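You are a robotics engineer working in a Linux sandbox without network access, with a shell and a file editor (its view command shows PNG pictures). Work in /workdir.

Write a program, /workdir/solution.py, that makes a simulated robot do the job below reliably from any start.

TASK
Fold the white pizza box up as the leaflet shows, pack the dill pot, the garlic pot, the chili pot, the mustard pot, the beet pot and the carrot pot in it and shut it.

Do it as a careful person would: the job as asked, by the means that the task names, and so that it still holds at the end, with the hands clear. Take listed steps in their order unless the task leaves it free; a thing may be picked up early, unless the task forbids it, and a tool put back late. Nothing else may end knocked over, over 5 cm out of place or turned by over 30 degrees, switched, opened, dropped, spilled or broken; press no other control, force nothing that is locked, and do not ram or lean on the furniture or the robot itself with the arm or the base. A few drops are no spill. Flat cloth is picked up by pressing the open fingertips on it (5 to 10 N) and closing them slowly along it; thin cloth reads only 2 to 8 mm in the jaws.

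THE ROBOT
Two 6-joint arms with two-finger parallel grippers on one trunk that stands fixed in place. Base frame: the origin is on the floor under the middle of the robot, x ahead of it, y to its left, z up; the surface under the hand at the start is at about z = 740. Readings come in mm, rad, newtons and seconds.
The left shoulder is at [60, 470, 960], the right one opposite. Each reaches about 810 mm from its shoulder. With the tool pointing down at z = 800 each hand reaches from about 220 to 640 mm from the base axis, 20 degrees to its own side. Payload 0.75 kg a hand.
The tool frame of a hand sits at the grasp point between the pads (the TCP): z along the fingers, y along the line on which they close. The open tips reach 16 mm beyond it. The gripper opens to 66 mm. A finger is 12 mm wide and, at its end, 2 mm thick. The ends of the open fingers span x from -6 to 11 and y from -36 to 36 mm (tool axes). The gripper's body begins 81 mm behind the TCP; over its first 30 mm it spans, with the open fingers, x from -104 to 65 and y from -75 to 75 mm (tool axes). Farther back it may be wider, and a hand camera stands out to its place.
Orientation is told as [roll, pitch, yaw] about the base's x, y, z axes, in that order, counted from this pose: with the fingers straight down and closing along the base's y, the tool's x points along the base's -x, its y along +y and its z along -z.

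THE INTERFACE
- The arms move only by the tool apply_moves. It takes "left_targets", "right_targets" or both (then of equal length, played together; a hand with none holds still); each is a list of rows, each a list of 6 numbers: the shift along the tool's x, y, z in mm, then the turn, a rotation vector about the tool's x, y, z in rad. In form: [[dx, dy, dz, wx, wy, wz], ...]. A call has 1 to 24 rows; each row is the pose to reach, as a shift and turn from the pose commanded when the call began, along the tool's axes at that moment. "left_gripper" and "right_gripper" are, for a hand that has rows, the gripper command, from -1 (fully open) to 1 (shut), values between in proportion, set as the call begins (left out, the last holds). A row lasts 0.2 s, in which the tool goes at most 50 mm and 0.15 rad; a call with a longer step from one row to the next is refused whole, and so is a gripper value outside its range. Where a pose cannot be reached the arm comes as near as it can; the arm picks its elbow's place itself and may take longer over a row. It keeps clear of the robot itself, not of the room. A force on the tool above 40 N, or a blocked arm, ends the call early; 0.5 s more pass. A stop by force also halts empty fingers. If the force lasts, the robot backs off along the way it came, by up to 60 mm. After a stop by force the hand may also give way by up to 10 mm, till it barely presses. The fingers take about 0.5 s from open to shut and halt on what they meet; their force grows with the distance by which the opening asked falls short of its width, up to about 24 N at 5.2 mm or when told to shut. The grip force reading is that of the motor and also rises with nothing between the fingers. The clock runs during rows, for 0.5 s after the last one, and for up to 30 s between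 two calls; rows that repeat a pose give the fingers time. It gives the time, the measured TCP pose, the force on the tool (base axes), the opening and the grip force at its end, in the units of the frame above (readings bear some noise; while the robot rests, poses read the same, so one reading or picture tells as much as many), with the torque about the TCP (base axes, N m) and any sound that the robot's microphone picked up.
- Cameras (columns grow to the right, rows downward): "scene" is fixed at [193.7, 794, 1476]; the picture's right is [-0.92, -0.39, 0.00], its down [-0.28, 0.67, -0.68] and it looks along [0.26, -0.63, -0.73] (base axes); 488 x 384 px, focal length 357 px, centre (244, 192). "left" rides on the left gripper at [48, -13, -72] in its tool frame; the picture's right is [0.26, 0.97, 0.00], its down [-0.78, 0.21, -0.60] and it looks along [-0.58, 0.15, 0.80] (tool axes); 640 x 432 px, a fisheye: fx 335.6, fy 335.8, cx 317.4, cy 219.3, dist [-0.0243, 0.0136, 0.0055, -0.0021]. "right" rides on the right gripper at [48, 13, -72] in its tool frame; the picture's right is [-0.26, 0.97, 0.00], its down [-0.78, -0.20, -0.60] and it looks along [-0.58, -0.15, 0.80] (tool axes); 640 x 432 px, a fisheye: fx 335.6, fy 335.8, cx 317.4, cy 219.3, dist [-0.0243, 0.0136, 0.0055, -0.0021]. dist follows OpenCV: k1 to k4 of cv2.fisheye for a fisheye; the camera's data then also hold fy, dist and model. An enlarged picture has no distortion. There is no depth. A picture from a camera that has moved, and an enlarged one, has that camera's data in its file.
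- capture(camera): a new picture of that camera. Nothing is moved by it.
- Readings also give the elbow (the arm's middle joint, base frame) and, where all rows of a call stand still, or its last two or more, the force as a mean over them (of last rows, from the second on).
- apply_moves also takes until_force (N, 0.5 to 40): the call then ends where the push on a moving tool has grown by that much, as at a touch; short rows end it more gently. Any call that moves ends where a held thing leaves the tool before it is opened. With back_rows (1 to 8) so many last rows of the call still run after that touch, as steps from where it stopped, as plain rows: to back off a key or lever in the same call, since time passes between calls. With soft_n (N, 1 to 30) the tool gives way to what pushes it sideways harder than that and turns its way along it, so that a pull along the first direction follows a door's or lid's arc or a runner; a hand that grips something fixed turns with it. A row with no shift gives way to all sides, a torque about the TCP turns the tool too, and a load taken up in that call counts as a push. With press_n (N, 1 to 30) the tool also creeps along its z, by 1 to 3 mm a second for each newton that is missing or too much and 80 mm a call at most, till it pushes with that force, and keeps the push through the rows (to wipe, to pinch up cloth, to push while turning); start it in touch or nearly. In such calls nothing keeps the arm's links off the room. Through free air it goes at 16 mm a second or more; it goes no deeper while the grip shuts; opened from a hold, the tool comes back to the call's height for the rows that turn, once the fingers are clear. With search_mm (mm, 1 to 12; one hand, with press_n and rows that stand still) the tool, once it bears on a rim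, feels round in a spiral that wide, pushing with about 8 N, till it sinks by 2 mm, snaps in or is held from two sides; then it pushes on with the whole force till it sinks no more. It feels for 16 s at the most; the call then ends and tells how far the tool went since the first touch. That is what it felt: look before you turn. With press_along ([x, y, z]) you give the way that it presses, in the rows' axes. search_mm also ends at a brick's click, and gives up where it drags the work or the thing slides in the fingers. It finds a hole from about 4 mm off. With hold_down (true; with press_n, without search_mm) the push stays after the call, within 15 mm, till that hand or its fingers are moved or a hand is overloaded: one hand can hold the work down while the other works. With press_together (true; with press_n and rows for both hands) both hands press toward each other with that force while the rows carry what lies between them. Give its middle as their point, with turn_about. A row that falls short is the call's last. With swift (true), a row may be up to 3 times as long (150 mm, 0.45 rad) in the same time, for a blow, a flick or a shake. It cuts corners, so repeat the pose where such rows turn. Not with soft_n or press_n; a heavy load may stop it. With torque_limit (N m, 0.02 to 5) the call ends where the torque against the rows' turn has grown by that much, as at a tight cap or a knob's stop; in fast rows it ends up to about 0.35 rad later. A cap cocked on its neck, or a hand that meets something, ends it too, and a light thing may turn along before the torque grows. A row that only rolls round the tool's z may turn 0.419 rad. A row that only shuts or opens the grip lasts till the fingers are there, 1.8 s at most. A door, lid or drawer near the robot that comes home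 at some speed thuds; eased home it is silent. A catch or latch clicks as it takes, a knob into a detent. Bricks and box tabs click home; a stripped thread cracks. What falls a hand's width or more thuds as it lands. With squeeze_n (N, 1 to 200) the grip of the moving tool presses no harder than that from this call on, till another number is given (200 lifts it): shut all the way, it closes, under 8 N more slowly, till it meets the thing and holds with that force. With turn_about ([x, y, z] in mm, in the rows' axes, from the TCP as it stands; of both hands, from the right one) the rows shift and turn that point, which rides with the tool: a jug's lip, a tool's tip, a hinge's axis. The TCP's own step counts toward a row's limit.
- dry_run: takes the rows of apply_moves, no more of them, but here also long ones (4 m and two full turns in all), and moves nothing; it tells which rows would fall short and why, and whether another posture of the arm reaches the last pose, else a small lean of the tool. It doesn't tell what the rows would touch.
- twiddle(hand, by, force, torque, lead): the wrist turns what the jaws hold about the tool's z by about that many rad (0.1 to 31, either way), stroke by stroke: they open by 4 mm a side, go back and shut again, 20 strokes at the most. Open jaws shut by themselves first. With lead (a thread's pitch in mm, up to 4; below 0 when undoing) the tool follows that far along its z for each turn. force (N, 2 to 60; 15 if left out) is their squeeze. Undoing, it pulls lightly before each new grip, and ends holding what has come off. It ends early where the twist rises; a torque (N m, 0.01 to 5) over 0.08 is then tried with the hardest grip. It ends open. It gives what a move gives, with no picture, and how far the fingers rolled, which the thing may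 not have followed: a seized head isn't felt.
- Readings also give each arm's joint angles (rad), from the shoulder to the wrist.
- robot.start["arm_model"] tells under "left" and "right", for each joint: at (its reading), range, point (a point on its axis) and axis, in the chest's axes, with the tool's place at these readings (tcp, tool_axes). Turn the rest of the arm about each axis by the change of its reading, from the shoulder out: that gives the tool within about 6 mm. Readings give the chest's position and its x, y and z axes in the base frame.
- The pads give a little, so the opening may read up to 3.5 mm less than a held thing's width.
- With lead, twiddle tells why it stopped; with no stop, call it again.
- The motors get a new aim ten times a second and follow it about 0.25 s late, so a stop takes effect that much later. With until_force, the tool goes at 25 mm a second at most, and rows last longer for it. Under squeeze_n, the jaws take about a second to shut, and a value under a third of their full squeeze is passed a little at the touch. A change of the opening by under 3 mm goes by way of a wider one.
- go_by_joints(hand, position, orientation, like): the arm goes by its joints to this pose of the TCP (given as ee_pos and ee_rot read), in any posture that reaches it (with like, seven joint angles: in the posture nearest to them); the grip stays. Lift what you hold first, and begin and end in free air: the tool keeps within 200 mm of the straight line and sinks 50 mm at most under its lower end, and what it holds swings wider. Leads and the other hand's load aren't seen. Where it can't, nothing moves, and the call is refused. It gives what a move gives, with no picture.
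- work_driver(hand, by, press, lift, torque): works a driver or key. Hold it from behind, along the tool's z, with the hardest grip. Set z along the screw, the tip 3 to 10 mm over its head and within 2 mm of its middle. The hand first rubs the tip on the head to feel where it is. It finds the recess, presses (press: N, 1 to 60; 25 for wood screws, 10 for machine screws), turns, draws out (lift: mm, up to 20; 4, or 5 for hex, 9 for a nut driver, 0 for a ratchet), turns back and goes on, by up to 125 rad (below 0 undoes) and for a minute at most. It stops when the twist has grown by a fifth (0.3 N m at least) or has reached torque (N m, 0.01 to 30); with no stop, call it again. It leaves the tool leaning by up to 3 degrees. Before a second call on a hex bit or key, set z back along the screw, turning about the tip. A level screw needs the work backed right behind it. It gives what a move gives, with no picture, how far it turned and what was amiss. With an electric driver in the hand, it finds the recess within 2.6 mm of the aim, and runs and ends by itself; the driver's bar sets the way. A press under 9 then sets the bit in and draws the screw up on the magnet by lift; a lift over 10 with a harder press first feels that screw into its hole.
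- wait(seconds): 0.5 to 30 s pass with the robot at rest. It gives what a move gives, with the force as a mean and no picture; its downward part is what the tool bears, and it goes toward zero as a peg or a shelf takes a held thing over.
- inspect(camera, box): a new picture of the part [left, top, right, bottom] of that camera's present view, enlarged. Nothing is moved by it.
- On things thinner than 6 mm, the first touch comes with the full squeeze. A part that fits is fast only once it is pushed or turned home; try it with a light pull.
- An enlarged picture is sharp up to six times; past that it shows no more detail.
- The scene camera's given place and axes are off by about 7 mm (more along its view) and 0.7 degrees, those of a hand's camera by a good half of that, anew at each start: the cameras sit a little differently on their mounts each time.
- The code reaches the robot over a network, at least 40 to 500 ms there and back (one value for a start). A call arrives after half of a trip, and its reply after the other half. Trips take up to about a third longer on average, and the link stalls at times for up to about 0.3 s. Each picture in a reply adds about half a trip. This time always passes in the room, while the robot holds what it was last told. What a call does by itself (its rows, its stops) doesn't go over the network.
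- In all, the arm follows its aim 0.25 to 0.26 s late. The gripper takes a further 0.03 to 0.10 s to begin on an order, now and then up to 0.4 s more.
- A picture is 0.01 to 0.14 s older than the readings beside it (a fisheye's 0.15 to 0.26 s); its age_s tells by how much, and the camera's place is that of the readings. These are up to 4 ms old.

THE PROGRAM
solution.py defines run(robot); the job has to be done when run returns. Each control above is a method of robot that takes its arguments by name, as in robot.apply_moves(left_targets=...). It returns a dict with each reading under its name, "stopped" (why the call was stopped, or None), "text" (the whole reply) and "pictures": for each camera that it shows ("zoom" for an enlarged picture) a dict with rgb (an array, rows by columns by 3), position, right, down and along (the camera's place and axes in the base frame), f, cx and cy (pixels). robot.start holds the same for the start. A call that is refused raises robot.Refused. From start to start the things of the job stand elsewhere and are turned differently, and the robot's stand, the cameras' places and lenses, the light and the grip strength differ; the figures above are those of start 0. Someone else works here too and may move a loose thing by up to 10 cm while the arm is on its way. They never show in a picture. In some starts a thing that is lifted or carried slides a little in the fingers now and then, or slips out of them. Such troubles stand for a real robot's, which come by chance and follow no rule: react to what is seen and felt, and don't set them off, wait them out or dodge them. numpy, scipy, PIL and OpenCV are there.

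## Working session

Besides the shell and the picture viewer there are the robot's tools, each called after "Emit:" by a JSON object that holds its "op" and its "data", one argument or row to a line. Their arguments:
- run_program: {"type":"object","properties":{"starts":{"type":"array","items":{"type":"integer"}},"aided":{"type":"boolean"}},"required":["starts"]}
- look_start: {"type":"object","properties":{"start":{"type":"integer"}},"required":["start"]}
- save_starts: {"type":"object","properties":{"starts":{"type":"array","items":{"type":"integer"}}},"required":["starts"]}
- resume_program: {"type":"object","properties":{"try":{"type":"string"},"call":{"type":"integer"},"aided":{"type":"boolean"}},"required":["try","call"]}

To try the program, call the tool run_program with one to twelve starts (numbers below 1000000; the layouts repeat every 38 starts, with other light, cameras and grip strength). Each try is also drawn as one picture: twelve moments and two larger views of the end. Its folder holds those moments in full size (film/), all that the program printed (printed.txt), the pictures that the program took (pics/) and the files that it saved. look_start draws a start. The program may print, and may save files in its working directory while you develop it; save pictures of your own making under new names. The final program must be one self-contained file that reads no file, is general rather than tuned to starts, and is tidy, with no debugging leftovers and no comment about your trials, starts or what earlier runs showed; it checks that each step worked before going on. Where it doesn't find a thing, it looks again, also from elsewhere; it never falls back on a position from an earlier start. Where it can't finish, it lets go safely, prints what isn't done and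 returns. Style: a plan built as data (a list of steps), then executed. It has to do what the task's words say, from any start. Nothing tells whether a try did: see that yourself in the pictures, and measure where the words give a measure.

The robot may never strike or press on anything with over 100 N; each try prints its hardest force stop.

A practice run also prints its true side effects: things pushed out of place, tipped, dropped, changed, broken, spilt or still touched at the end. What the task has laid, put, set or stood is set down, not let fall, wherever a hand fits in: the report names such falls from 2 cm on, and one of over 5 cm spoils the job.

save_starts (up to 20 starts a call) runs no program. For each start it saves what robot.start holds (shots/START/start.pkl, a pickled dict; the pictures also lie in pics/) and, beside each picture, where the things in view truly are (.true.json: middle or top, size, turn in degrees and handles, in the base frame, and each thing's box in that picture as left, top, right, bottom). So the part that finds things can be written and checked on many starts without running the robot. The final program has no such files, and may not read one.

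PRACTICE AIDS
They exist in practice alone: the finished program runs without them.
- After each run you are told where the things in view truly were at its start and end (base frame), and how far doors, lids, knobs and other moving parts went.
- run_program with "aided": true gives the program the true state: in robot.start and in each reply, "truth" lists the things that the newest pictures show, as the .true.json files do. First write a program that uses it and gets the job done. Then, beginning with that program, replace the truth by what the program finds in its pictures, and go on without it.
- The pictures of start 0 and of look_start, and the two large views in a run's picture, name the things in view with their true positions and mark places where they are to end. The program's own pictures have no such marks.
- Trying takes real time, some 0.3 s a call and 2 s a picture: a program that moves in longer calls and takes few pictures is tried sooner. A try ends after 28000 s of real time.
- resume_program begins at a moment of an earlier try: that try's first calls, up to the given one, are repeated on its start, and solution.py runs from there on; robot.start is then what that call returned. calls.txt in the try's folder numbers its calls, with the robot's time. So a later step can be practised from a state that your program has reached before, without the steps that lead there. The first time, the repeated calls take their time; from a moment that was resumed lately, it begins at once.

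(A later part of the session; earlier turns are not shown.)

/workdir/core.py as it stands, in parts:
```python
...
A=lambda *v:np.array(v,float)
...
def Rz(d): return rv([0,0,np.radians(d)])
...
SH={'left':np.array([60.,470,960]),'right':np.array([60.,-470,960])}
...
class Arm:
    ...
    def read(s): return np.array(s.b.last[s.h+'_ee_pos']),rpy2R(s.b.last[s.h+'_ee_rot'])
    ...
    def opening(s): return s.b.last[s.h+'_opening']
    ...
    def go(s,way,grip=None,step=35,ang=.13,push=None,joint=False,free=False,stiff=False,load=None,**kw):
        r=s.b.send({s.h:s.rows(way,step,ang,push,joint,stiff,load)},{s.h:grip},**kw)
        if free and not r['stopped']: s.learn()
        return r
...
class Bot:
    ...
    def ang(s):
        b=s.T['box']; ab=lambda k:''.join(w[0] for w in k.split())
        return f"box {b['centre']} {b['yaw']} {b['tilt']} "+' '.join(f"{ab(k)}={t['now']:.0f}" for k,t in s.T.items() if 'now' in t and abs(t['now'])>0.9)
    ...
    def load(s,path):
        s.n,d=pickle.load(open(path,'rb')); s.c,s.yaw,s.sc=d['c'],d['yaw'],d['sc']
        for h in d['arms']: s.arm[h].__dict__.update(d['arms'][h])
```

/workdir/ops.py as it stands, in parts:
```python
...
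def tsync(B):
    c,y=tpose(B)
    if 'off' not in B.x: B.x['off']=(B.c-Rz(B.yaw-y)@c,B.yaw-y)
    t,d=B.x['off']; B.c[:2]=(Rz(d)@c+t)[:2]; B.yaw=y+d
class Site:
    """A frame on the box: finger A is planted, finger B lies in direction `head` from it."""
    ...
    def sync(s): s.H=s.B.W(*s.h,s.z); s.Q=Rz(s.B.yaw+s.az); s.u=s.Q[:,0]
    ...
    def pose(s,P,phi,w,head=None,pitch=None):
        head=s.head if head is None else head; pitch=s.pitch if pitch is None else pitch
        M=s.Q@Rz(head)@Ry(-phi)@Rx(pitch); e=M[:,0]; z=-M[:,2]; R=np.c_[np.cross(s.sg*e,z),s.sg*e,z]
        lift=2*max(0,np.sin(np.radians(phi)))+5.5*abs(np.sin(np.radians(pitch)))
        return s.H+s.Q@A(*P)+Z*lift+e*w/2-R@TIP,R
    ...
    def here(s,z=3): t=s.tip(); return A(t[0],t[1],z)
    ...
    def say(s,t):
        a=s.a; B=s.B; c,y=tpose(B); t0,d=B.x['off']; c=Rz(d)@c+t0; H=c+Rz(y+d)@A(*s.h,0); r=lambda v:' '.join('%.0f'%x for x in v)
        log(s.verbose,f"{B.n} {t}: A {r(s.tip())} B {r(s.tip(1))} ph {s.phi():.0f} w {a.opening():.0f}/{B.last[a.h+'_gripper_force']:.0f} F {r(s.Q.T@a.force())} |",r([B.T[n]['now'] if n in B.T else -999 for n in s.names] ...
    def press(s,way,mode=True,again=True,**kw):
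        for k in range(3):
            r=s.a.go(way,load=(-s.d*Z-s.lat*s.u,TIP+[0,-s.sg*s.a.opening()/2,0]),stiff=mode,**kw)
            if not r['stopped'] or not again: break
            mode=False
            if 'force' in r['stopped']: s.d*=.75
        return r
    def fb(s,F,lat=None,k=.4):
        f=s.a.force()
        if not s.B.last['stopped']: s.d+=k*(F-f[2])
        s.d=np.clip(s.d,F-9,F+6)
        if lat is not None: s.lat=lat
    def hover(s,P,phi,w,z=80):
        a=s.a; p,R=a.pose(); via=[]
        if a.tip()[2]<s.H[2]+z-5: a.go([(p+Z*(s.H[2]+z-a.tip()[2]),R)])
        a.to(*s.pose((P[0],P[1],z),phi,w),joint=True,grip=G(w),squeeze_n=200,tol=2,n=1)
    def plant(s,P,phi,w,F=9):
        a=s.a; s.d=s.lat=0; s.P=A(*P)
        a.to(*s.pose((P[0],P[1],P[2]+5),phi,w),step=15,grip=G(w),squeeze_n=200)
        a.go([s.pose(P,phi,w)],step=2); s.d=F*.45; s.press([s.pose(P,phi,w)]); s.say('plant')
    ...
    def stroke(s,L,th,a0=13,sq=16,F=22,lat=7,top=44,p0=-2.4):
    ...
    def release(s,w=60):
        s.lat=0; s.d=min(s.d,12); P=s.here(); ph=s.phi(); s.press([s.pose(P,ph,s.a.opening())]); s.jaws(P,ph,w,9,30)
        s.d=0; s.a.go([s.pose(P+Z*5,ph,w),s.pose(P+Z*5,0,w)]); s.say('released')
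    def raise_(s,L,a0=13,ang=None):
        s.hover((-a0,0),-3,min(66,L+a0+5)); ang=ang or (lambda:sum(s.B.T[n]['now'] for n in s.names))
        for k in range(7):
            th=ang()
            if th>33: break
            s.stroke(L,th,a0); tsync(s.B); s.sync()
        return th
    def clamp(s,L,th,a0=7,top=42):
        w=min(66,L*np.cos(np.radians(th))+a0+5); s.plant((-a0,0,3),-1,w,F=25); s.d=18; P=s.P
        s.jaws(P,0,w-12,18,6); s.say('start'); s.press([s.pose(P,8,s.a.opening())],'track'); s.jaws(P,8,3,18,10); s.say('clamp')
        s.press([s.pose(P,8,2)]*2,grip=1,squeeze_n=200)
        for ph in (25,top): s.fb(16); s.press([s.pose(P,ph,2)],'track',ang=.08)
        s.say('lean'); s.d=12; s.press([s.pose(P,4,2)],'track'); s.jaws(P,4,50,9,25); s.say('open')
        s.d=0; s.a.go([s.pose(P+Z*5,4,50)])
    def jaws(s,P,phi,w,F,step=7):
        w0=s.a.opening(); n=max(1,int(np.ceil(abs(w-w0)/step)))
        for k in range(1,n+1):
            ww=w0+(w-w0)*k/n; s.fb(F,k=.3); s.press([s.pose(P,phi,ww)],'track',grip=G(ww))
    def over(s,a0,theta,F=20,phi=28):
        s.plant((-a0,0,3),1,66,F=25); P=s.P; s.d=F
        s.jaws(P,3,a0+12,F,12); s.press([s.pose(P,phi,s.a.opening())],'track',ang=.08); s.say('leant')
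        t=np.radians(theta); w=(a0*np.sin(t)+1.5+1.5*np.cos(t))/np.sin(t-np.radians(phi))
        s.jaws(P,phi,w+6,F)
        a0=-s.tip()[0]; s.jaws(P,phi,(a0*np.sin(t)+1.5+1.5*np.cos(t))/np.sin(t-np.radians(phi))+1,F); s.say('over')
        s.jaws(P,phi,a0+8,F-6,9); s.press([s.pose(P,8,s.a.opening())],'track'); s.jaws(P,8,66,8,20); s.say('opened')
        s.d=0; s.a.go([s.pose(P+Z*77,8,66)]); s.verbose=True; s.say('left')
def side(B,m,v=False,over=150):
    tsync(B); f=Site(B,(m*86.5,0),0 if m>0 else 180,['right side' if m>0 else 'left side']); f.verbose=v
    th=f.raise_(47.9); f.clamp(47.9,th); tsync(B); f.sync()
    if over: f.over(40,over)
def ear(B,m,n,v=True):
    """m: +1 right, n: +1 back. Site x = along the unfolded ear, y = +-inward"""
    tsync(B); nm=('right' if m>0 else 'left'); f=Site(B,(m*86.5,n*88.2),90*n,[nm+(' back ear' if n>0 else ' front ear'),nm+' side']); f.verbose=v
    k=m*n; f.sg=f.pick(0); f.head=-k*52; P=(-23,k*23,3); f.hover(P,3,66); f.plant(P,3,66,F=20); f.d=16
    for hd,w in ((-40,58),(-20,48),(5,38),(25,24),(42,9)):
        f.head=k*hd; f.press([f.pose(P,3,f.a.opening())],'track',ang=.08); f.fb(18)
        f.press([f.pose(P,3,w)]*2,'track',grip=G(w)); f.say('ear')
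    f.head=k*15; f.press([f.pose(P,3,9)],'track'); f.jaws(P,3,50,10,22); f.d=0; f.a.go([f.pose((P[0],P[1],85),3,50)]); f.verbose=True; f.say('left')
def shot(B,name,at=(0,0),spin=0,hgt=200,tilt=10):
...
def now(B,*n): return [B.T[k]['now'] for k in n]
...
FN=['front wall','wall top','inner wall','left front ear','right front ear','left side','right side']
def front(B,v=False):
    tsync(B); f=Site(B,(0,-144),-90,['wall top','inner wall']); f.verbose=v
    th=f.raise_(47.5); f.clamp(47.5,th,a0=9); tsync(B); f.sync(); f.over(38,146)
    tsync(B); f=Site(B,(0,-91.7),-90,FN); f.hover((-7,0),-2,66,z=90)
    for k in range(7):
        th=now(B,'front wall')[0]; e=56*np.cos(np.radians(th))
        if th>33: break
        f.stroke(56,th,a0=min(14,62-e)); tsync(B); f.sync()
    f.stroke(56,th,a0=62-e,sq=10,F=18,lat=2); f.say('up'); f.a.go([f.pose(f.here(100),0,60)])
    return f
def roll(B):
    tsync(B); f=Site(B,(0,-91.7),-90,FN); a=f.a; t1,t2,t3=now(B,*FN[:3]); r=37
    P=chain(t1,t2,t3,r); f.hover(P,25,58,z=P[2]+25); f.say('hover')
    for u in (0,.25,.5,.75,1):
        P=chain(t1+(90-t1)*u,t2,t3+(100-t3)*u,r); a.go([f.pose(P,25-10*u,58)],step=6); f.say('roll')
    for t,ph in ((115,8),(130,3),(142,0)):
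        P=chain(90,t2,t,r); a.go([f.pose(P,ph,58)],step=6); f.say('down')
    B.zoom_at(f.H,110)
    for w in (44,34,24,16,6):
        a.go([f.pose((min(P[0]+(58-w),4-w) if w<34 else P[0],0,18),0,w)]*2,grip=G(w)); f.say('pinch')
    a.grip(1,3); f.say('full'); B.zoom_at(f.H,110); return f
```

```bash
cd /workdir; tail -75 runs/037_start15/log.txt; ls runs/037_start15 runs/037_start15/film
```

```text
296 ear: A -23 -21 3 B 22 16 6 ph 3 w 58/0 F 5 5 23 | 12 81 | 1 1 0 
298 ear: A -20 -20 4 B 23 -3 6 ph 3 w 46/0 F 9 2 20 | 38 90 | 2 1 0 
300 ear: A -19 -21 3 B 18 -24 5 ph 3 w 37/0 F 7 3 20 | 74 88 | 2 1 -0 
302 ear: A -17 -24 3 B 3 -33 5 ph 3 w 23/0 F 9 3 23 | 99 81 | 4 -1 -0 
304 ear: A -18 -27 3 B -13 -31 4 ph 3 w 7/0 F 7 -4 20 | 124 78 | 4 -3 -0 
308 left: A -26 -24 87 B 22 -37 89 ph 2 w 50/0 F 0 0 -2 | 67 75 | -6 2 1 
315 plant: A -15 2 5 B 51 2 1 ph -3 w 66/0 F -1 -1 10 | -0 1 | -0 -0 -0 
318 squeeze: A -9 1 4 B 45 1 2 ph -2 w 54/14 F 9 2 17 | 1 -0 | -3 -1 -0 
323 lean: A -20 -7 5 B 11 -7 35 ph 44 w 43/15 F 9 2 25 | 2 46 | -22 -7 -1 
326 released: A -20 -7 9 B 40 -7 10 ph 0 w 60/0 F -3 -2 1 | -0 20 | -23 -8 -1 
333 plant: A -13 2 4 B 50 1 1 ph -2 w 63/0 F -4 -4 8 | -0 20 | 0 0 0 
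336 squeeze: A -7 0 4 B 39 0 2 ph -2 w 45/11 F 8 2 17 | 0 22 | -4 -1 -0 
341 lean: A -16 -5 5 B 11 -5 31 ph 44 w 38/15 F 8 3 27 | 1 70 | -18 -6 -1 
344 released: A -15 -5 9 B 46 -5 9 ph 0 w 60/0 F -1 -2 1 | -0 35 | -18 -6 -1 
351 plant: A -8 2 3 B 45 3 3 ph -1 w 53/0 F 0 -0 14 | 0 35 | 0 0 0 
354 start: A -11 -0 4 B 31 -0 4 ph -0 w 42/3 F 2 4 14 | 3 43 | -2 -2 -0 
359 clamp: A -7 -4 4 B -1 -4 5 ph 8 w 6/6 F 7 5 12 | 7 85 | -5 -6 -0 
362 lean: A -7 -5 5 B -5 -5 6 ph 42 w 2/30 F -2 -1 23 | 23 108 | -6 -6 -0 
365 open: A -15 -1 4 B 36 -0 7 ph 3 w 51/2 F -6 -6 16 | 2 58 | -15 -4 0 
373 plant: A -37 -2 4 B 29 -1 5 ph 1 w 66/0 F 1 -0 14 | 4 57 | 0 0 0 
376 leant: A -37 -2 4 B 6 -3 27 ph 28 w 49/0 F -0 1 25 | 12 86 | 1 -1 -0 
381 over: A -35 -3 4 B -14 -3 15 ph 28 w 23/0 F 6 4 18 | 18 132 | 2 -1 -0 
387 opened: A -40 -3 4 B 26 -3 13 ph 8 w 66/0 F -4 -3 17 | 8 70 | -4 -2 -0 
388 left: A -37 1 82 B 28 1 92 ph 9 w 66/0 F 0 1 -1 | 8 70 | -4 -3 -1 
397 plant: A -4 2 6 B 61 2 4 ph -2 w 66/0 F -1 -1 19 | -2 2 55 67 62 75 69 | 10 0 0 
400 squeeze: A 12 -0 5 B 48 -0 4 ph -2 w 36/3 F 7 1 16 | -2 2 55 66 62 75 69 | -3 -1 0 
401 lean: A 10 -1 4 B 44 -1 6 ph 4 w 34/0 F 8 5 15 | -0 5 55 66 62 75 69 | -5 -2 0 
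404 released: A 11 -1 9 B 71 -0 9 ph 0 w 60/0 F -2 -2 0 | -0 4 47 66 62 75 69 | 15 -2 0 
411 plant: A -5 1 7 B 60 1 4 ph -2 w 65/0 F -7 -5 19 | -2 2 50 66 62 75 69 | 10 1 0 
414 squeeze: A 10 -0 5 B 48 0 4 ph -2 w 38/3 F 5 1 14 | -2 3 50 66 62 75 69 | -2 1 1 
415 lean: A 6 -1 4 B 41 -1 6 ph 4 w 34/0 F 7 4 15 | -0 4 50 66 62 75 69 | -5 0 0 
418 released: A 6 -1 9 B 66 -1 9 ph 0 w 60/0 F -3 -2 1 | -1 4 46 66 61 75 69 | 11 -1 0 
425 plant: A -4 1 6 B 61 1 4 ph -2 w 65/0 F -3 -1 22 | -2 2 49 66 61 75 69 | 9 0 0 
428 squeeze: A 12 -1 5 B 47 -1 4 ph -2 w 35/3 F 6 1 14 | -2 2 49 66 61 75 69 | -4 -1 0 
429 lean: A 9 -2 4 B 42 -2 6 ph 4 w 33/0 F 9 4 19 | -0 4 49 66 61 75 69 | -7 -2 0 
432 released: A 11 -1 9 B 70 -1 10 ph 1 w 59/0 F -3 -2 4 | -2 2 41 66 61 75 69 | 13 -2 0 
439 plant: A -3 1 6 B 61 0 4 ph -2 w 65/0 F -5 -4 18 | -3 0 2 66 61 75 69 | 2 -0 -0 
442 squeeze: A 10 1 5 B 47 1 4 ph -2 w 37/3 F 6 2 18 | -2 2 1 66 61 75 69 | -11 0 0 
443 lean: A 7 -1 4 B 42 -1 6 ph 4 w 35/0 F 8 2 18 | -0 3 18 66 61 75 69 | -15 -1 -0 
446 released: A 8 -1 8 B 69 -1 9 ph 0 w 60/0 F -1 -1 2 | -1 2 9 66 61 75 69 | -7 -1 0 
453 plant: A -3 1 6 B 62 1 4 ph -2 w 65/0 F -4 -4 18 | -2 1 0 66 61 75 69 | -5 1 -0 
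456 squeeze: A 14 -0 5 B 49 0 4 ph -2 w 35/3 F 6 1 16 | -2 2 0 66 61 75 69 | -18 0 1 
457 lean: A 10 -1 4 B 43 -1 6 ph 4 w 33/0 F 8 4 16 | -0 2 8 66 61 75 69 | -22 -1 0 
460 released: A 11 -1 8 B 72 -1 8 ph 0 w 60/0 F -1 -1 1 | -1 2 5 66 61 75 69 | -19 -1 1 
467 plant: A -4 1 6 B 61 1 4 ph -2 w 65/0 F -6 -6 21 | -2 2 0 66 61 75 69 | -15 2 -0 
470 squeeze: A 14 -1 5 B 52 -0 4 ph -1 w 38/5 F 10 3 15 | -2 2 0 66 61 75 69 | -16 2 -0 
471 lean: A 14 -1 3 B 48 -1 6 ph 4 w 35/0 F 10 6 15 | -0 2 8 66 61 75 69 | -17 2 -0 
476 released: A 12 -1 4 B 73 -1 4 ph -0 w 61/0 F -2 -2 6 | -1 1 -0 66 61 75 69 | -10 2 0 
483 plant: A -3 1 6 B 61 1 3 ph -2 w 65/0 F -2 -4 34 | -2 1 1 66 61 75 69 | -4 1 0 
486 squeeze: A 17 0 5 B 55 1 4 ph -1 w 39/4 F 11 2 17 | -2 1 1 66 61 75 69 | -6 1 0 
487 lean: A 17 0 4 B 51 1 6 ph 4 w 34/0 F 9 2 28 | -0 3 15 66 61 75 69 | -6 0 0 
490 released: A 15 -1 5 B 75 -0 4 ph -0 w 60/0 F -2 -1 5 | -2 2 0 65 61 75 69 | -2 0 -0 
497 plant: A -3 2 6 B 62 1 4 ph -2 w 65/0 F -6 -6 29 | -2 1 1 65 61 75 69 | -1 0 0 
500 squeeze: A 13 1 5 B 58 1 4 ph -2 w 45/4 F 6 -0 13 | -2 2 0 65 61 75 69 | -4 0 0 
501 lean: A 18 1 4 B 54 0 6 ph 4 w 36/0 F 6 4 15 | -0 3 16 65 61 75 69 | -4 0 0 
504 released: A 16 -0 4 B 76 0 4 ph -0 w 61/1 F -0 -1 4 | -1 1 0 65 61 75 69 | -0 -0 0 
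504 up: A 16 -0 4 B 76 0 4 ph -0 w 61/1 F -0 -1 4 | -1 1 0 65 61 75 69 | -0 -0 0 
510 hover: A 89 -2 36 B 142 -2 61 ph 25 w 58/0 F 1 2 -2 | -1 4 19 65 61 75 69 | 0 0 0 
511 roll: A 87 -2 11 B 139 -2 35 ph 25 w 58/0 F -1 0 3 | -1 3 9 65 61 75 69 | -1 1 0 
512 roll: A 63 -2 51 B 117 -2 73 ph 22 w 58/0 F 2 2 -3 | -1 4 19 65 61 75 69 | -1 0 0 
513 roll: A 26 -1 73 B 80 -0 93 ph 20 w 58/0 F 1 2 -1 | -1 4 19 65 61 75 69 | -1 0 0 
514 roll: A -14 -1 69 B 42 -1 86 ph 17 w 58/0 F 2 3 -2 | -1 4 19 65 61 75 69 | -1 0 0 
515 roll: A -40 -2 45 B 16 -2 60 ph 15 w 58/0 F 1 -1 1 | -1 4 19 65 61 75 69 | -1 0 0 
516 down: A -36 -2 36 B 22 -2 44 ph 8 w 58/0 F -1 -1 1 | -1 4 19 65 61 75 69 | -1 0 0 
517 down: A -31 -2 28 B 27 -2 31 ph 3 w 58/0 F -2 -2 0 | -1 4 19 65 61 75 69 | -1 0 0 
518 down: A -25 -2 23 B 33 -2 22 ph -0 w 58/0 F -1 -2 0 | -1 4 19 65 61 75 69 | -1 0 0 
520 pinch: A -26 0 14 B 18 0 14 ph -0 w 44/0 F 0 1 2 | -1 4 19 65 61 75 69 | -1 0 0 
521 pinch: A -24 -0 15 B 10 -0 15 ph 0 w 34/0 F 1 3 -2 | -1 4 19 65 61 75 69 | -1 0 0 
522 pinch: A -23 -0 15 B 1 -0 15 ph -0 w 24/0 F 1 3 -2 | -1 4 19 65 61 75 69 | -1 0 0 
523 pinch: A -13 -1 17 B 3 -1 17 ph -0 w 16/0 F -1 -1 -1 | -1 4 19 65 61 75 69 | -1 0 0 
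524 pinch: A -5 -2 15 B 1 -2 14 ph -1 w 6/0 F -0 -2 1 | -1 4 19 65 61 75 69 | -1 0 0 
525 full: A -1 -1 14 B -1 -1 14 ph -0 w 0/24 F -1 -0 0 | -1 4 19 65 61 75 69 | -1 0 0 
527 slide: A -3 -4 9 B -3 -4 9 ph -0 w 0/24 F 0 0 2 | -1 4 19 65 61 75 69 | -1 0 0 
528 slide: A -3 -4 4 B -3 -4 4 ph -0 w 0/24 F -2 -4 6 | 0 4 19 65 61 75 69 | -1 2 0 
529 open: A -6 -0 4 B 33 -0 4 ph -0 w 40/0 F -4 -2 6 | -0 4 20 65 61 75 69 | 26 4 0 
runs/037_start15:
calls.txt
film
film.png
log.txt
pics
printed.txt
shot_front.pkl
shot_front.png
shot_rolled.pkl
shot_rolled.png
solution.py
st.pkl

runs/037_start15/film:
00_45s.png
01_67s.png
02_89s.png
03_119s.png
04_149s.png
05_187s.png
06_233s.png
07_288s.png
08_355s.png
09_462s.png
10_570s.png
11_666s.png
```

View /workdir/runs/037_start15/shot_front.png

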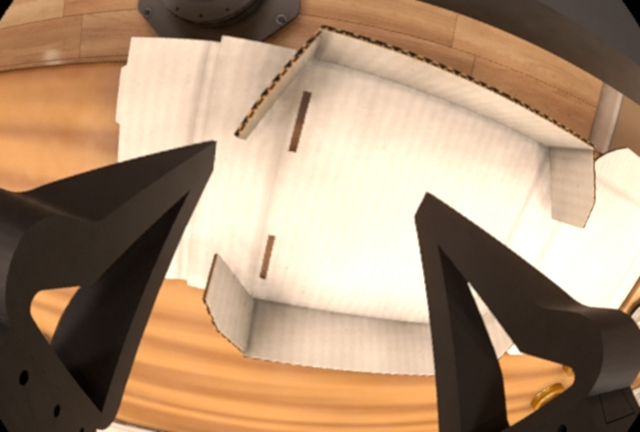

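```bash
cd /workdir; cat top.py; ls shots/3 shots/3/pics; python -c "
import json,glob
for f in glob.glob('shots/3/pics/*scene*.true.json'):
    d=json.load(open(f))
    for t in (d if isinstance(d,list) else d.get('things',d)): print({k:v for k,v in t.items() if k in('name','centre','size','yaw','top')})
"
```

```text
from core import *
import json,sys
from PIL import Image
def top(n,k=.3):
    st=pickle.load(open(f'shots/{n}/start.pkl','rb')); T=json.load(open(f'shots/{n}/pics/000_scene.true.json'))['things']
    ys=np.arange(950,-550,-1/k); xs=np.arange(850,100,-1/k); P=np.stack(np.meshgrid(xs,ys,indexing='ij'),-1); P=np.concatenate([P,np.full(P.shape[:2]+(1,),742.)],-1)
    pic=Pic(st['pictures']['scene']); im=samp(pic.rgb,pic.proj(P)).astype('u1').copy()
    px=lambda x,y:(int((950-y)*k),int((850-x)*k))
    for h,c in(('left',(0,255,0)),('right',(0,200,255))): cv2.circle(im,px(*SH[h][:2]),int(585*k),c,1)
    cv2.putText(im,str(n),(3,14),0,.5,(255,255,0),1)
    for t in T:
        if t['name'].endswith('pot'): cv2.circle(im,px(*t['centre'][:2]),int(21*k),(255,0,255),1)
        if t['name']=='white pizza box':
            for a,b in EDGES:
                for m in(1,-1):
                    q=[A(*t['centre'])+Rz(t['yaw'])@A(m*v[0],v[1],0) for v in(a,b)]; cv2.line(im,px(*q[0][:2]),px(*q[1][:2]),(255,0,0),1)
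    return im
if __name__=='__main__':
    ns=[int(a) for a in sys.argv[1:]]; ims=[top(n) for n in ns]
    while len(ims)%4: ims.append(ims[0]*0)
    Image.fromarray(np.vstack([np.hstack(ims[i:i+4]) for i in range(0,len(ims),4)])).save('v/a.png')
shots/3:
pics
start.pkl

shots/3/pics:
000_left.json
000_left.png
000_left.true.json
000_right.json
000_right.png
000_right.true.json
000_scene.json
000_scene.png
000_scene.true.json
{'name': 'white pizza box', 'centre': [389.0, 238.0, 741.0], 'size': [173.0, 183.0, 3.0], 'yaw': -17.0}
{'name': 'dill pot', 'centre': [342.0, -158.0, 752.0], 'size': [42.0, 42.0, 25.0], 'yaw': 105.0}
{'name': 'white pizza box inside', 'top': [389.0, 239.0, 743.0], 'size': [146.0, 146.0], 'yaw': -17.0}
{'name': 'garlic pot', 'centre': [525.0, -147.0, 752.0], 'size': [42.0, 42.0, 25.0], 'yaw': 70.0}
{'name': 'chili pot', 'centre': [346.0, -62.0, 752.0], 'size': [42.0, 42.0, 25.0], 'yaw': -174.0}
{'name': 'mustard pot', 'centre': [291.0, 14.0, 752.0], 'size': [42.0, 42.0, 25.0], 'yaw': 156.0}
{'name': 'beet pot', 'centre': [491.0, -23.0, 752.0], 'size': [42.0, 42.0, 25.0], 'yaw': 28.0}
{'name': 'carrot pot', 'centre': [493.0, -231.0, 752.0], 'size': [42.0, 42.0, 25.0], 'yaw': -162.0}
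{'name': 'wiper cage', 'centre': [340.0, -290.0, 768.0], 'size': [96.0, 96.0, 56.0], 'yaw': -70.0}
{'name': 'spouted bowl', 'centre': [499.0, -360.0, 773.0], 'size': [170.0, 137.0, 66.0], 'yaw': -90.0}
{'name': 'cone sieve', 'centre': [330.0, -415.0, 769.0], 'size': [83.0, 83.0, 58.0], 'yaw': -90.0}
{'name': 'white pizza box inner wall', 'centre': [340.0, 75.0, 741.0]}
{'name': 'white pizza box wall top', 'centre': [347.0, 101.0, 741.0]}
{'name': 'white pizza box left front ear', 'centre': [249.0, 157.0, 741.0]}
{'name': 'white pizza box front wall', 'centre': [355.0, 127.0, 741.0]}
{'name': 'white pizza box right front ear', 'centre': [461.0, 93.0, 741.0]}
```

```bash
cd /workdir; cat > tab.py <<'E'
from core import *
import json
for n in range(38):
    T={}
    for c in('scene','left','right'):
        for t in json.load(open(f'shots/{n}/pics/000_{c}.true.json'))['things']: T[t['name']]=t
    b=T['white pizza box']; c=A(*b['centre']); Q=Rz(b['yaw']); fe=c+Q@A(0,-191,0); le=c+Q@A(0,353,0)
    d=lambda p,h:np.linalg.norm((p-SH[h])[:2])
    o=[(k,Q.T@(A(*t['centre'])-c)) for k,t in T.items() if 'pizza' not in k and 'centre' in t and not k.endswith('pot')]
    pots=[A(*t['centre']) for k,t in T.items() if k.endswith(' pot')]
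    print(n,c[:2],b['yaw'],'fe',fe[:2].round(),'dL %d dR %d'%(d(fe,'left'),d(fe,'right')),'le',le[:2].round(),'potsR',max(int(d(p,'right')) for p in pots),len(pots))
E
python tab.py; python top.py 0 1 2 3 4 5 6 7 8 9 10 11
```

```text
0 [423. 197.] 7.0 fe [446.   7.] dL 602 dR 614 le [380. 547.] potsR 635 6
1 [365.  83.] -9.0 fe [ 335. -106.] dL 638 dR 456 le [420. 432.] potsR 595 6
2 [450. 200.] 12.0 fe [490.  13.] dL 627 dR 646 le [377. 545.] potsR 680 6
3 [389. 238.] -17.0 fe [333.  55.] dL 496 dR 592 le [492. 576.] potsR 620 6
4 [418. 157.] 16.0 fe [471. -27.] dL 644 dR 604 le [321. 496.] potsR 636 6
5 [485. 162.] 7.0 fe [508. -28.] dL 669 dR 629 le [442. 512.] potsR 639 6
6 [400. 231.] 30.0 fe [496.  66.] dL 594 dR 690 le [224. 537.] potsR 666 6
7 [500. 340.] 33.0 fe [604. 180.] dL 616 dR 847 le [308. 636.] potsR 787 6
8 [442. 126.] -26.0 fe [358. -46.] dL 595 dR 518 le [597. 443.] potsR 608 6
9 [453. 257.] 24.0 fe [531.  83.] dL 609 dR 725 le [309. 579.] potsR 679 6
10 [359. 170.] -20.0 fe [294.  -9.] dL 533 dR 516 le [480. 502.] potsR 576 6
11 [379. 112.] -3.0 fe [369. -79.] dL 629 dR 498 le [397. 465.] potsR 668 6
12 [378. 223.] 3.0 fe [388.  32.] dL 546 dR 599 le [360. 576.] potsR 686 6
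13 [459. 187.] -32.0 fe [358.  25.] dL 535 dR 577 le [646. 486.] potsR 622 6
14 [450.  65.] 10.0 fe [ 483. -123.] dL 728 dR 547 le [389. 413.] potsR 631 6
15 [395. 236.] -11.0 fe [359.  49.] dL 516 dR 598 le [462. 583.] potsR 639 6
16 [429. 230.] 14.0 fe [475.  45.] dL 594 dR 661 le [344. 573.] potsR 671 6
17 [477. 135.] -1.0 fe [474. -56.] dL 669 dR 585 le [483. 488.] potsR 671 6
18 [403. 110.] 30.0 fe [498. -55.] dL 684 dR 603 le [227. 416.] potsR 651 6
19 [447. 289.] 35.0 fe [557. 133.] dL 600 dR 780 le [245. 578.] potsR 809 6
20 [349. 233.] 2.0 fe [356.  42.] dL 520 dR 591 le [337. 586.] potsR 751 6
21 [452. 306.] 37.0 fe [567. 153.] dL 597 dR 803 le [240. 588.] potsR 843 6
22 [478. 139.] -7.0 fe [455. -51.] dL 653 dR 575 le [521. 489.] potsR 579 6
23 [423. 140.] -11.0 fe [387. -47.] dL 611 dR 533 le [490. 487.] potsR 704 6
24 [409. 153.] -5.0 fe [392. -37.] dL 606 dR 545 le [440. 505.] potsR 655 6
25 [362.  46.] -24.0 fe [ 284. -128.] dL 639 dR 408 le [506. 368.] potsR 701 6
26 [407. 150.] 10.0 fe [440. -38.] dL 634 dR 575 le [346. 498.] potsR 695 6
27 [420. 114.] 22.0 fe [492. -63.] dL 685 dR 593 le [288. 441.] potsR 635 6
28 [468. 277.] 24.0 fe [546. 103.] dL 609 dR 750 le [324. 599.] potsR 694 6
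29 [448. 229.] 29.0 fe [541.  62.] dL 630 dR 716 le [277. 538.] potsR 651 6
30 [517. 211.] -8.0 fe [490.  22.] dL 621 dR 653 le [566. 561.] potsR 638 6
31 [412.  81.] 13.0 fe [ 455. -105.] dL 697 dR 537 le [333. 425.] potsR 673 6
32 [431. 189.] 25.0 fe [512.  16.] dL 640 dR 663 le [282. 509.] potsR 638 6
33 [432. 262.] -2.0 fe [425.  71.] dL 540 dR 652 le [444. 615.] potsR 697 6
34 [464. 158.] -7.0 fe [441. -32.] dL 629 dR 580 le [507. 508.] potsR 605 6
35 [482. 101.] -6.0 fe [462. -89.] dL 688 dR 553 le [519. 452.] potsR 604 6
36 [353. 254.] -3.0 fe [343.  63.] dL 495 dR 603 le [371. 607.] potsR 807 6
37 [418. 246.] -25.0 fe [337.  73.] dL 484 dR 609 le [567. 566.] potsR 782 6
```

View /workdir/v/a.png

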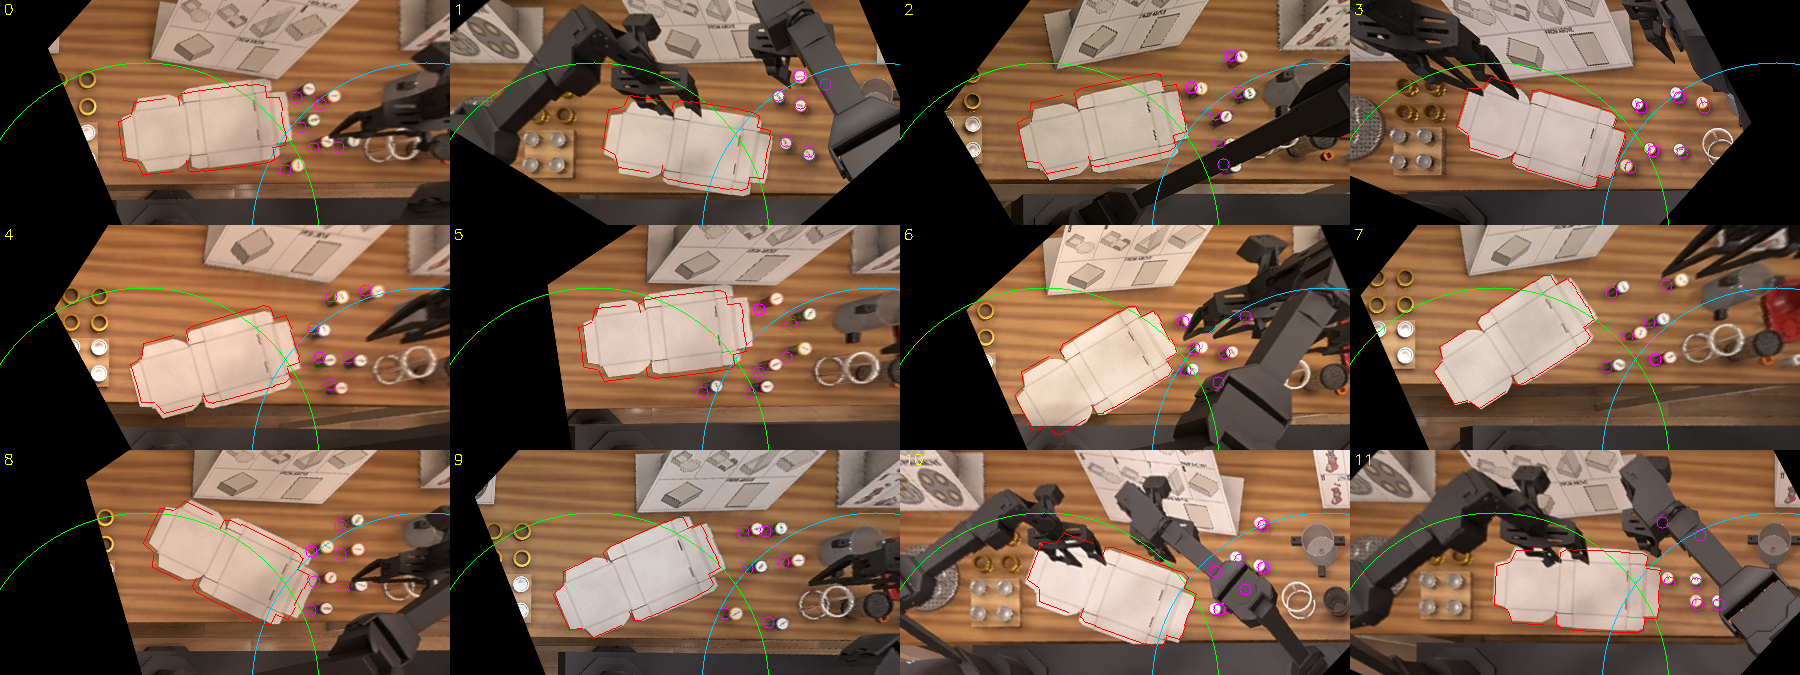

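```bash
cd /workdir; python - <<'E'
s=open('ops.py').read()
s=s.replace("""    def press(s,way,mode=True,again=True,**kw):
        for k in range(3):
            r=s.a.go(way,load=(-s.d*Z-s.lat*s.u,""","""    def press(s,way,mode=True,again=True,pull=0,**kw):
        for k in range(3):
            r=s.a.go(way,load=(-s.d*Z-s.lat*s.u+pull,""")
s=s.replace("""        s.d=0; s.a.go([s.pose(P+Z*5,ph,w),s.pose(P+Z*5,0,w)]); s.say('released')""","""        P=s.here(); s.press([s.pose(P,3,w)],'track'); P=s.home(3,w)
        s.d=0; s.a.go([s.pose(P+Z*5,3,w)]); s.say('released')
    def home(s,phi,w):
        g=s.P+s.Q.T@(s.B.x['home']-s.B.c); g[2]=3; d=g-s.here()
        if np.linalg.norm(d)>5:
            s.fb(9); s.press([s.pose(g,phi,w)],False,pull=3*s.Q@d/np.linalg.norm(d),step=12)
        return s.here()""")
a=s.index('def front('); b=s.index('def roll(')
s=s[:a]+'''def front(B,v=True):
    tsync(B); f=Site(B,(0,-144),-90,['wall top','inner wall']); f.verbose=False
    th=f.raise_(47.5); f.clamp(47.5,th,a0=9); tsync(B); f.sync(); f.over(38,155); tsync(B); f.sync(); f.verbose=v
    f.plant((-49,0,3),1,66,F=25); P=f.P; f.d=16
    for ph,w in ((3,54),(22,48),(24,38),(22,28),(16,22),(12,20)):
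        f.fb(18); f.press([f.pose(P,ph,f.a.opening())],'track',ang=.08); f.jaws(P,ph,w,18); f.say('flat')
    for ph,w in ((24,22),(24,45),(6,66)):
        f.press([f.pose(P,ph,f.a.opening())],'track',ang=.08); f.jaws(P,ph,w,10,15)
    f.d=0; f.a.go([f.pose(P+Z*70,6,66)]); f.say('left')
    tsync(B); f=Site(B,(0,-91.7),-90,FN); f.hover((-7,0),-2,66,z=70)
    for k in range(4):
        th=now(B,'front wall')[0]; e=55*np.cos(np.radians(th))
        if th>33: break
        f.stroke(55,th,a0=min(14,62-e)); tsync(B); f.sync()
    f.a.go([f.pose(f.here(100),0,60)])
    return f
'''+s[b:]
open('ops.py','w').write(s)
E
cat > solution.py <<'E'
import sys; sys.path.insert(0,'/workdir')
from ops import *
def run(robot):
    B=Bot(robot); B.load('/workdir/runs/014_start15/cal.pkl'); a=B.L; B.x['home']=B.c.copy()
    side(B,-1); side(B,1)
    for m,n in ((1,-1),(-1,-1),(1,1),(-1,1)): ear(B,m,n,False)
    print(B.ang()); front(B); shot(B,'front',(0,-60)); print(B.ang())
E
```

```text
(no output)
```

Emit:
{"op": "resume_program", "data": {
  "try": "014_start15",
  "call": 24,
  "aided": true
}}

```text
start 15: the program ran to its end; ended at 734 s after 580 calls; force stops 3, the hardest at 45 N; side effects: none; picture: runs/038_start15/film.png
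truly, at the start (base frame, mm): white pizza box middle [395.0, 236.0, 741.0], turned -11.0 degrees; dill pot middle [514.0, -20.0, 752.0], turned -24.0 degrees; white pizza box inside top [396.0, 237.0, 743.0], turned -11.0 degrees; garlic pot middle [583.0, -192.0, 752.0], turned -119.0 degrees; chili pot middle [393.0, -92.0, 752.0], turned 168.0 degrees; mustard pot middle [468.0, -202.0, 752.0], turned -83.0 degrees; beet pot middle [368.0, -21.0, 752.0], turned 66.0 degrees; carrot pot middle [496.0, -120.0, 752.0], turned 120.0 degrees; white pizza box front wall middle [374.0, 122.0, 741.0], turned to -0.0 degrees (shut 90.0, open 0.0); white pizza box wall top middle [369.0, 95.0, 741.0], turned to -0.0 degrees (shut 90.0, open 0.0); white pizza box left side middle [286.0, 256.0, 741.0], turned to 0.0 degrees (shut 90.0, open 0.0); white pizza box left front ear middle [265.0, 140.0, 741.0], turned to -0.0 degrees (shut 90.0, open 0.0); white pizza box inner wall middle [364.0, 68.0, 741.0], turned to 0.0 degrees (shut 90.0, open 0.0); white pizza box right side middle [504.0, 215.0, 741.0], turned to 0.0 degrees (shut 90.0, open 0.0); white pizza box right front ear middle [482.0, 100.0, 741.0], turned to -0.0 degrees (shut 90.0, open 0.0); white pizza box back wall middle [416.0, 349.0, 741.0], turned to -0.0 degrees (shut 90.0, open 0.0)
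truly, at the end (base frame, mm): white pizza box middle [393.0, 245.0, 741.0], turned 27.0 degrees; dill pot middle [514.0, -20.0, 752.0], turned -24.0 degrees; white pizza box inside top [392.0, 247.0, 743.0], turned 27.0 degrees; garlic pot middle [583.0, -192.0, 752.0], turned -119.0 degrees; chili pot middle [393.0, -92.0, 752.0], turned 168.0 degrees; mustard pot middle [468.0, -202.0, 752.0], turned -83.0 degrees; beet pot middle [368.0, -21.0, 752.0], turned 66.0 degrees; carrot pot middle [496.0, -120.0, 752.0], turned 120.0 degrees; white pizza box left front ear middle [371.0, 118.0, 775.0], turned to 58.0 degrees (shut 90.0, open 0.0); white pizza box inner wall middle [451.0, 130.0, 793.0], turned to 73.7 degrees (shut 90.0, open 0.0); white pizza box wall top middle [453.0, 125.0, 769.0], turned to 5.2 degrees (shut 90.0, open 0.0); white pizza box front wall middle [443.0, 145.0, 754.0], turned to 32.0 degrees (shut 90.0, open 0.0); white pizza box left side middle [305.0, 201.0, 763.0], turned to 60.6 degrees (shut 90.0, open 0.0); white pizza box right front ear middle [511.0, 190.0, 776.0], turned to 60.7 degrees (shut 90.0, open 0.0); white pizza box right side middle [483.0, 291.0, 761.0], turned to 52.9 degrees (shut 90.0, open 0.0); white pizza box left back ear middle [256.0, 305.0, 764.0], turned to 9.0 degrees (shut 90.0, open 0.0)
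truly, parts that move: white pizza box front wall turns from 90 (shut) to 0 (open) degrees: -0 at the start, -1 to 63.7 on the way, 32 at the end; white pizza box wall top turns from 90 (shut) to 0 (open) degrees: -0 at the start, -2 to 20.2 on the way, 5.2 at the end; white pizza box left side turns from 90 (shut) to 0 (open) degrees: 0 at the start, 0 to 138.7 on the way, 60.6 at the end; white pizza box left front ear turns from 90 (shut) to 0 (open) degrees: -0 at the start, -7.3 to 109 on the way, 58 at the end; white pizza box inner wall turns from 90 (shut) to 0 (open) degrees: 0 at the start, 0 to 155.1 on the way, 73.7 at the end; white pizza box right side turns from 90 (shut) to 0 (open) degrees: 0 at the start, 0 to 125.5 on the way, 52.9 at the end; white pizza box right front ear turns from 90 (shut) to 0 (open) degrees: -0 at the start, -0 to 113.5 on the way, 60.7 at the end; white pizza box back wall turns from 90 (shut) to 0 (open) degrees: -0 at the start, -0 to 0.4 on the way, -0 at the end
d out of reach, : row 1 (row 1: the arm would meet the robot's body; short by 8.0 mm and 0.035 rad)
   TXT 327 left hand out of reach, : row 1 (row 1: the arm would meet the robot's body; short by 12.0 mm and 0.052 rad)
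328 left: A -24 -24 85 B 24 -37 87 ph 2 w 50/0 F 0 0 -2 | 13 75 | -0 -0 -0 
box [311.0, 315.0, 741.0] 25.0 0 ls=75 rs=59 lbe=13 lfe=58 rbe=63 iw=1 rfe=60
496 left: A -39 2 76 B 26 2 84 ph 7 w 66/0 F 0 0 -2 | 1 68 | -20 -2 -0 
502 plant: A -50 0 3 B 16 0 4 ph 1 w 66/0 F 1 1 20 | 1 69 | -1 -0 0 
505 flat: A -48 -0 4 B 5 -0 7 ph 3 w 53/0 F 4 1 16 | 3 82 | -0 -1 0 
507 flat: A -50 -0 4 B -5 -1 22 ph 22 w 48/0 F 7 4 14 | 8 105 | -1 -1 -0 
510 flat: A -49 -1 4 B -15 -1 19 ph 24 w 38/0 F 8 3 16 | 10 128 | -1 -0 0 
513 flat: A -50 0 3 B -24 0 14 ph 22 w 28/0 F 1 -0 28 | 9 149 | -1 -1 0 
515 flat: A -48 -1 4 B -26 -1 10 ph 16 w 23/2 F 6 3 9 | 13 155 | -3 -1 0 
517 flat: A -49 -1 4 B -29 -1 8 ph 12 w 21/2 F 5 2 14 | 20 154 | -4 -1 0 
526 left: A -51 0 69 B 15 0 75 ph 5 w 66/0 F 1 1 -2 | 12 151 | -7 -1 0 
535 plant: A -6 0 3 B 60 0 0 ph -2 w 66/0 F -4 -2 8 | 0 12 151 64 64 60 59 | 0 0 0 
538 squeeze: A -5 0 3 B 51 0 0 ph -2 w 56/14 F 10 0 20 | 0 12 150 64 64 59 59 | -3 -0 -0 
543 lean: A -18 -2 4 B 20 -2 40 ph 43 w 51/15 F 10 1 25 | 45 14 145 100 100 51 51 | -18 -2 -1 
548 released: A 28 4 4 B 88 5 6 ph 2 w 60/0 F 4 1 -2 | 15 6 91 58 60 59 52 | 28 3 0 
555 plant: A -7 1 3 B 59 1 0 ph -2 w 66/0 F -2 -0 9 | 15 6 91 58 60 59 52 | -0 0 0 
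558 squeeze: A -5 2 3 B 49 1 1 ph -2 w 54/14 F 11 1 22 | 16 6 91 58 60 59 52 | -1 0 0 
563 lean: A -17 -0 4 B 17 -1 37 ph 44 w 48/14 F 8 -1 26 | 64 7 76 86 92 60 52 | -17 -1 -0 
568 released: A -1 2 3 B 59 1 6 ph 3 w 60/0 F 5 1 0 | 30 7 82 58 61 60 52 | -0 -1 -1 
575 plant: A -13 3 3 B 53 3 0 ph -2 w 66/0 F -2 -1 6 | 30 7 82 58 61 60 52 | -1 0 0 
578 squeeze: A -11 4 2 B 26 4 0 ph -4 w 37/4 F -1 -3 24 | 54 5 76 74 78 60 52 | 0 1 0 
579 lean: A -13 3 3 B 22 3 5 ph 4 w 35/0 F 10 2 20 | 63 5 73 81 86 60 53 | -2 1 -0 
584 released: A -10 2 4 B 50 2 6 ph 3 w 60/1 F 4 2 -1 | 32 5 74 58 61 60 53 | 4 -1 -0 
591 plant: A -13 1 3 B 52 0 0 ph -2 w 66/0 F 1 1 14 | 32 5 74 58 61 60 53 | -1 0 0 
594 squeeze: A -13 1 2 B 26 0 0 ph -4 w 39/4 F 1 -3 27 | 52 5 73 70 74 60 53 | -1 0 0 
595 lean: A -14 1 3 B 23 1 5 ph 4 w 37/0 F 11 2 19 | 62 5 71 79 84 60 53 | -2 -0 0 
600 released: A -11 2 3 B 49 2 6 ph 3 w 61/0 F 4 2 -2 | 32 5 74 58 61 61 53 | 1 1 0 
box [393.0, 245.0, 741.0] 27.0 0 ls=61 rs=53 fw=32 wt=5 lbe=9 lfe=58 rbe=62 iw=74 rfe=61
```

```bash
cd /workdir; grep -n "left:\|released" runs/038_start15/log.txt | head -40; grep TXT runs/038_start15/printed.txt | cut -c1-120 | head -30
```

```text
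4:44 released: A -14 1 10 B 45 1 12 ph 3 w 60/0 F -0 0 -2 | 9 | -7 1 0 
8:64 released: A -3 -4 8 B 57 -4 11 ph 3 w 60/0 F -0 0 -3 | 25 | -5 -5 -0 
12:81 released: A 1 -0 8 B 61 -1 11 ph 3 w 61/0 F -1 1 -2 | 40 | 1 -1 -1 
22:125 left: A -40 -1 80 B 26 -0 89 ph 8 w 66/0 F -0 0 -2 | 74 | -6 0 0 
26:141 released: A -38 -0 3 B 22 -0 5 ph 2 w 60/0 F 3 -0 -2 | 5 | -26 -1 -1 
30:157 released: A -13 -1 3 B 46 -1 6 ph 3 w 59/0 F 5 -2 -0 | 10 | -13 -3 -1 
34:174 released: A 1 -2 3 B 61 -2 6 ph 3 w 60/0 F 4 -2 -0 | 23 | 1 0 1 
38:194 released: A 2 -1 3 B 62 -1 6 ph 3 w 60/0 F 4 -2 0 | 35 | 2 1 1 
48:235 left: A -40 -1 77 B 25 -1 86 ph 8 w 66/0 F -0 -0 -1 | 66 | -27 2 -2 
55:260 left: A -24 -23 85 B 24 -36 87 ph 3 w 50/0 F 1 0 -2 | 61 63 | -5 -7 -4 
62:284 left: A -23 23 85 B 25 36 88 ph 3 w 50/0 F 0 0 -1 | 58 76 | -13 14 39 
69:309 left: A -22 22 85 B 26 35 87 ph 3 w 50/0 F 0 0 -2 | 63 59 | -6 6 4 
76:328 left: A -24 -24 85 B 24 -37 87 ph 2 w 50/0 F 0 0 -2 | 13 75 | -0 -0 -0 
80:351 released: A 94 43 4 B 154 44 6 ph 3 w 60/0 F 5 2 1 | -2 16 | 91 40 0 
84:371 released: A 1 5 3 B 61 5 6 ph 3 w 60/0 F 5 3 -1 | -0 31 | -2 3 0 
88:387 released: A 1 5 3 B 61 5 6 ph 3 w 60/0 F 6 2 0 | 1 31 | 13 5 1 
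92:404 released: A -10 1 3 B 49 1 6 ph 3 w 59/0 F 6 2 1 | 1 31 | 2 0 0 
96:421 released: A -12 0 3 B 47 0 6 ph 3 w 60/0 F 7 1 1 | 1 31 | -1 1 0 
100:437 released: A -14 1 3 B 47 1 6 ph 3 w 60/0 F 6 3 0 | 1 31 | -1 1 1 
104:453 released: A -11 1 3 B 48 1 6 ph 2 w 60/0 F 5 2 1 | 1 31 | -0 1 1 
114:496 left: A -39 2 76 B 26 2 84 ph 7 w 66/0 F 0 0 -2 | 1 68 | -20 -2 -0 
122:526 left: A -51 0 69 B 15 0 75 ph 5 w 66/0 F 1 1 -2 | 12 151 | -7 -1 0 
126:548 released: A 28 4 4 B 88 5 6 ph 2 w 60/0 F 4 1 -2 | 15 6 91 58 60 59 52 | 28 3 0 
130:568 released: A -1 2 3 B 59 1 6 ph 3 w 60/0 F 5 1 0 | 30 7 82 58 61 60 52 | -0 -1 -1 
134:584 released: A -10 2 4 B 50 2 6 ph 3 w 60/1 F 4 2 -1 | 32 5 74 58 61 60 53 | 4 -1 -0 
138:600 released: A -11 2 3 B 49 2 6 ph 3 w 61/0 F 4 2 -2 | 32 5 74 58 61 61 53 | 1 1 0 
   TXT 151 stopped in row 3 (left hand): the force on the tool passed its limit at 40 N ; 
   TXT 246 stopped in row 1 (left hand): the force on the tool passed its limit at 40 N ; 
   TXT 255 stopped in row 2 (left hand): the held thing left the tool; 
   TXT 263 left hand out of reach, : row 5 (row 5: the arm would meet the robot's body; short by 17.0 mm and 0.0 rad)
   TXT 270 left hand out of reach, : row 1 (row 1: the arm would meet the robot's body; short by 4.0 mm and 0.087 rad)
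   TXT 271 left hand out of reach, : row 1 (row 1: the arm would meet the robot's body; short by 5.0 mm and 0.105 rad)
   TXT 272 left hand out of reach, : row 1 (row 1: the arm would meet the robot's body; short by 5.0 mm and 0.14 rad)
   TXT 273 left hand out of reach, : row 1 (row 1: the arm would meet the robot's body; short by 4.0 mm and 0.14 rad)
   TXT 274 left hand out of reach, : row 1 (row 1: the arm would meet the robot's body; short by 3.0 mm and 0.122 rad)
   TXT 280 stopped in row 1 (left hand): the held thing left the tool; 
   TXT 302 stopped in row 4 (left hand): the force on the tool passed its limit at 45 N ; 
   TXT 304 stopped in row 2 (left hand): the held thing left the tool; 
   TXT 310 left hand out of reach, : row 17 (row 17: the arm would meet the robot's body; short by 7.0 mm and 0.035 rad)
   TXT 311 left hand out of reach, : row 1 (row 1: the arm would meet the robot's body; short by 22.0 mm and 0.105 rad)
   TXT 312 left hand out of reach, : row 1 (row 1: the arm would meet the robot's body; short by 15.0 mm and 0.035 rad)
   TXT 313 left hand out of reach, : row 1 (row 1: the arm would meet the robot's body; short by 3.0 mm and 0.017 rad)
   TXT 314 left hand out of reach, : row 1 (row 1: the arm would meet the robot's body; short by 43.0 mm and 0.052 rad)
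   TXT 315 left hand out of reach, : row 1 (row 1: the arm would meet the robot's body; short by 44.0 mm and 0.017 rad)
   TXT 316 left hand out of reach, : row 1 (row 1: the arm would meet the robot's body; short by 43.0 mm and 0.052 rad)
   TXT 317 left hand out of reach, : row 1 (row 1: the arm would meet the robot's body; short by 38.0 mm and 0.087 rad)
   TXT 318 left hand out of reach, : row 1 (row 1: the arm would meet the robot's body; short by 21.0 mm and 0.105 rad)
   TXT 319 left hand out of reach, : row 1 (row 1: the arm would meet the robot's body; short by 11.0 mm and 0.07 rad)
   TXT 320 left hand out of reach, : row 1 (row 1: the arm would meet the robot's body; short by 12.0 mm and 0.14 rad)
   TXT 321 left hand out of reach, : row 2 (row 2: the arm would meet the robot's body; short by 6.0 mm and 0.087 rad)
   TXT 322 left hand out of reach, : row 1 (row 1: the arm would meet the robot's body; short by 8.0 mm and 0.14 rad)
   TXT 323 left hand out of reach, : row 7 (row 7: the arm would meet the robot's body; short by 5.0 mm and 0.087 rad)
   TXT 324 left hand out of reach, : row 1 (row 1: the arm would meet the robot's body; short by 5.0 mm and 0.122 rad)
   TXT 325 left hand out of reach, : row 1 (row 1: the arm would meet the robot's body; short by 5.0 mm and 0.105 rad)
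   TXT 326 left hand out of reach, : row 1 (row 1: the arm would meet the robot's body; short by 8.0 mm and 0.035 rad)
   TXT 327 left hand out of reach, : row 1 (row 1: the arm would meet the robot's body; short by 12.0 mm and 0.052 rad)
```

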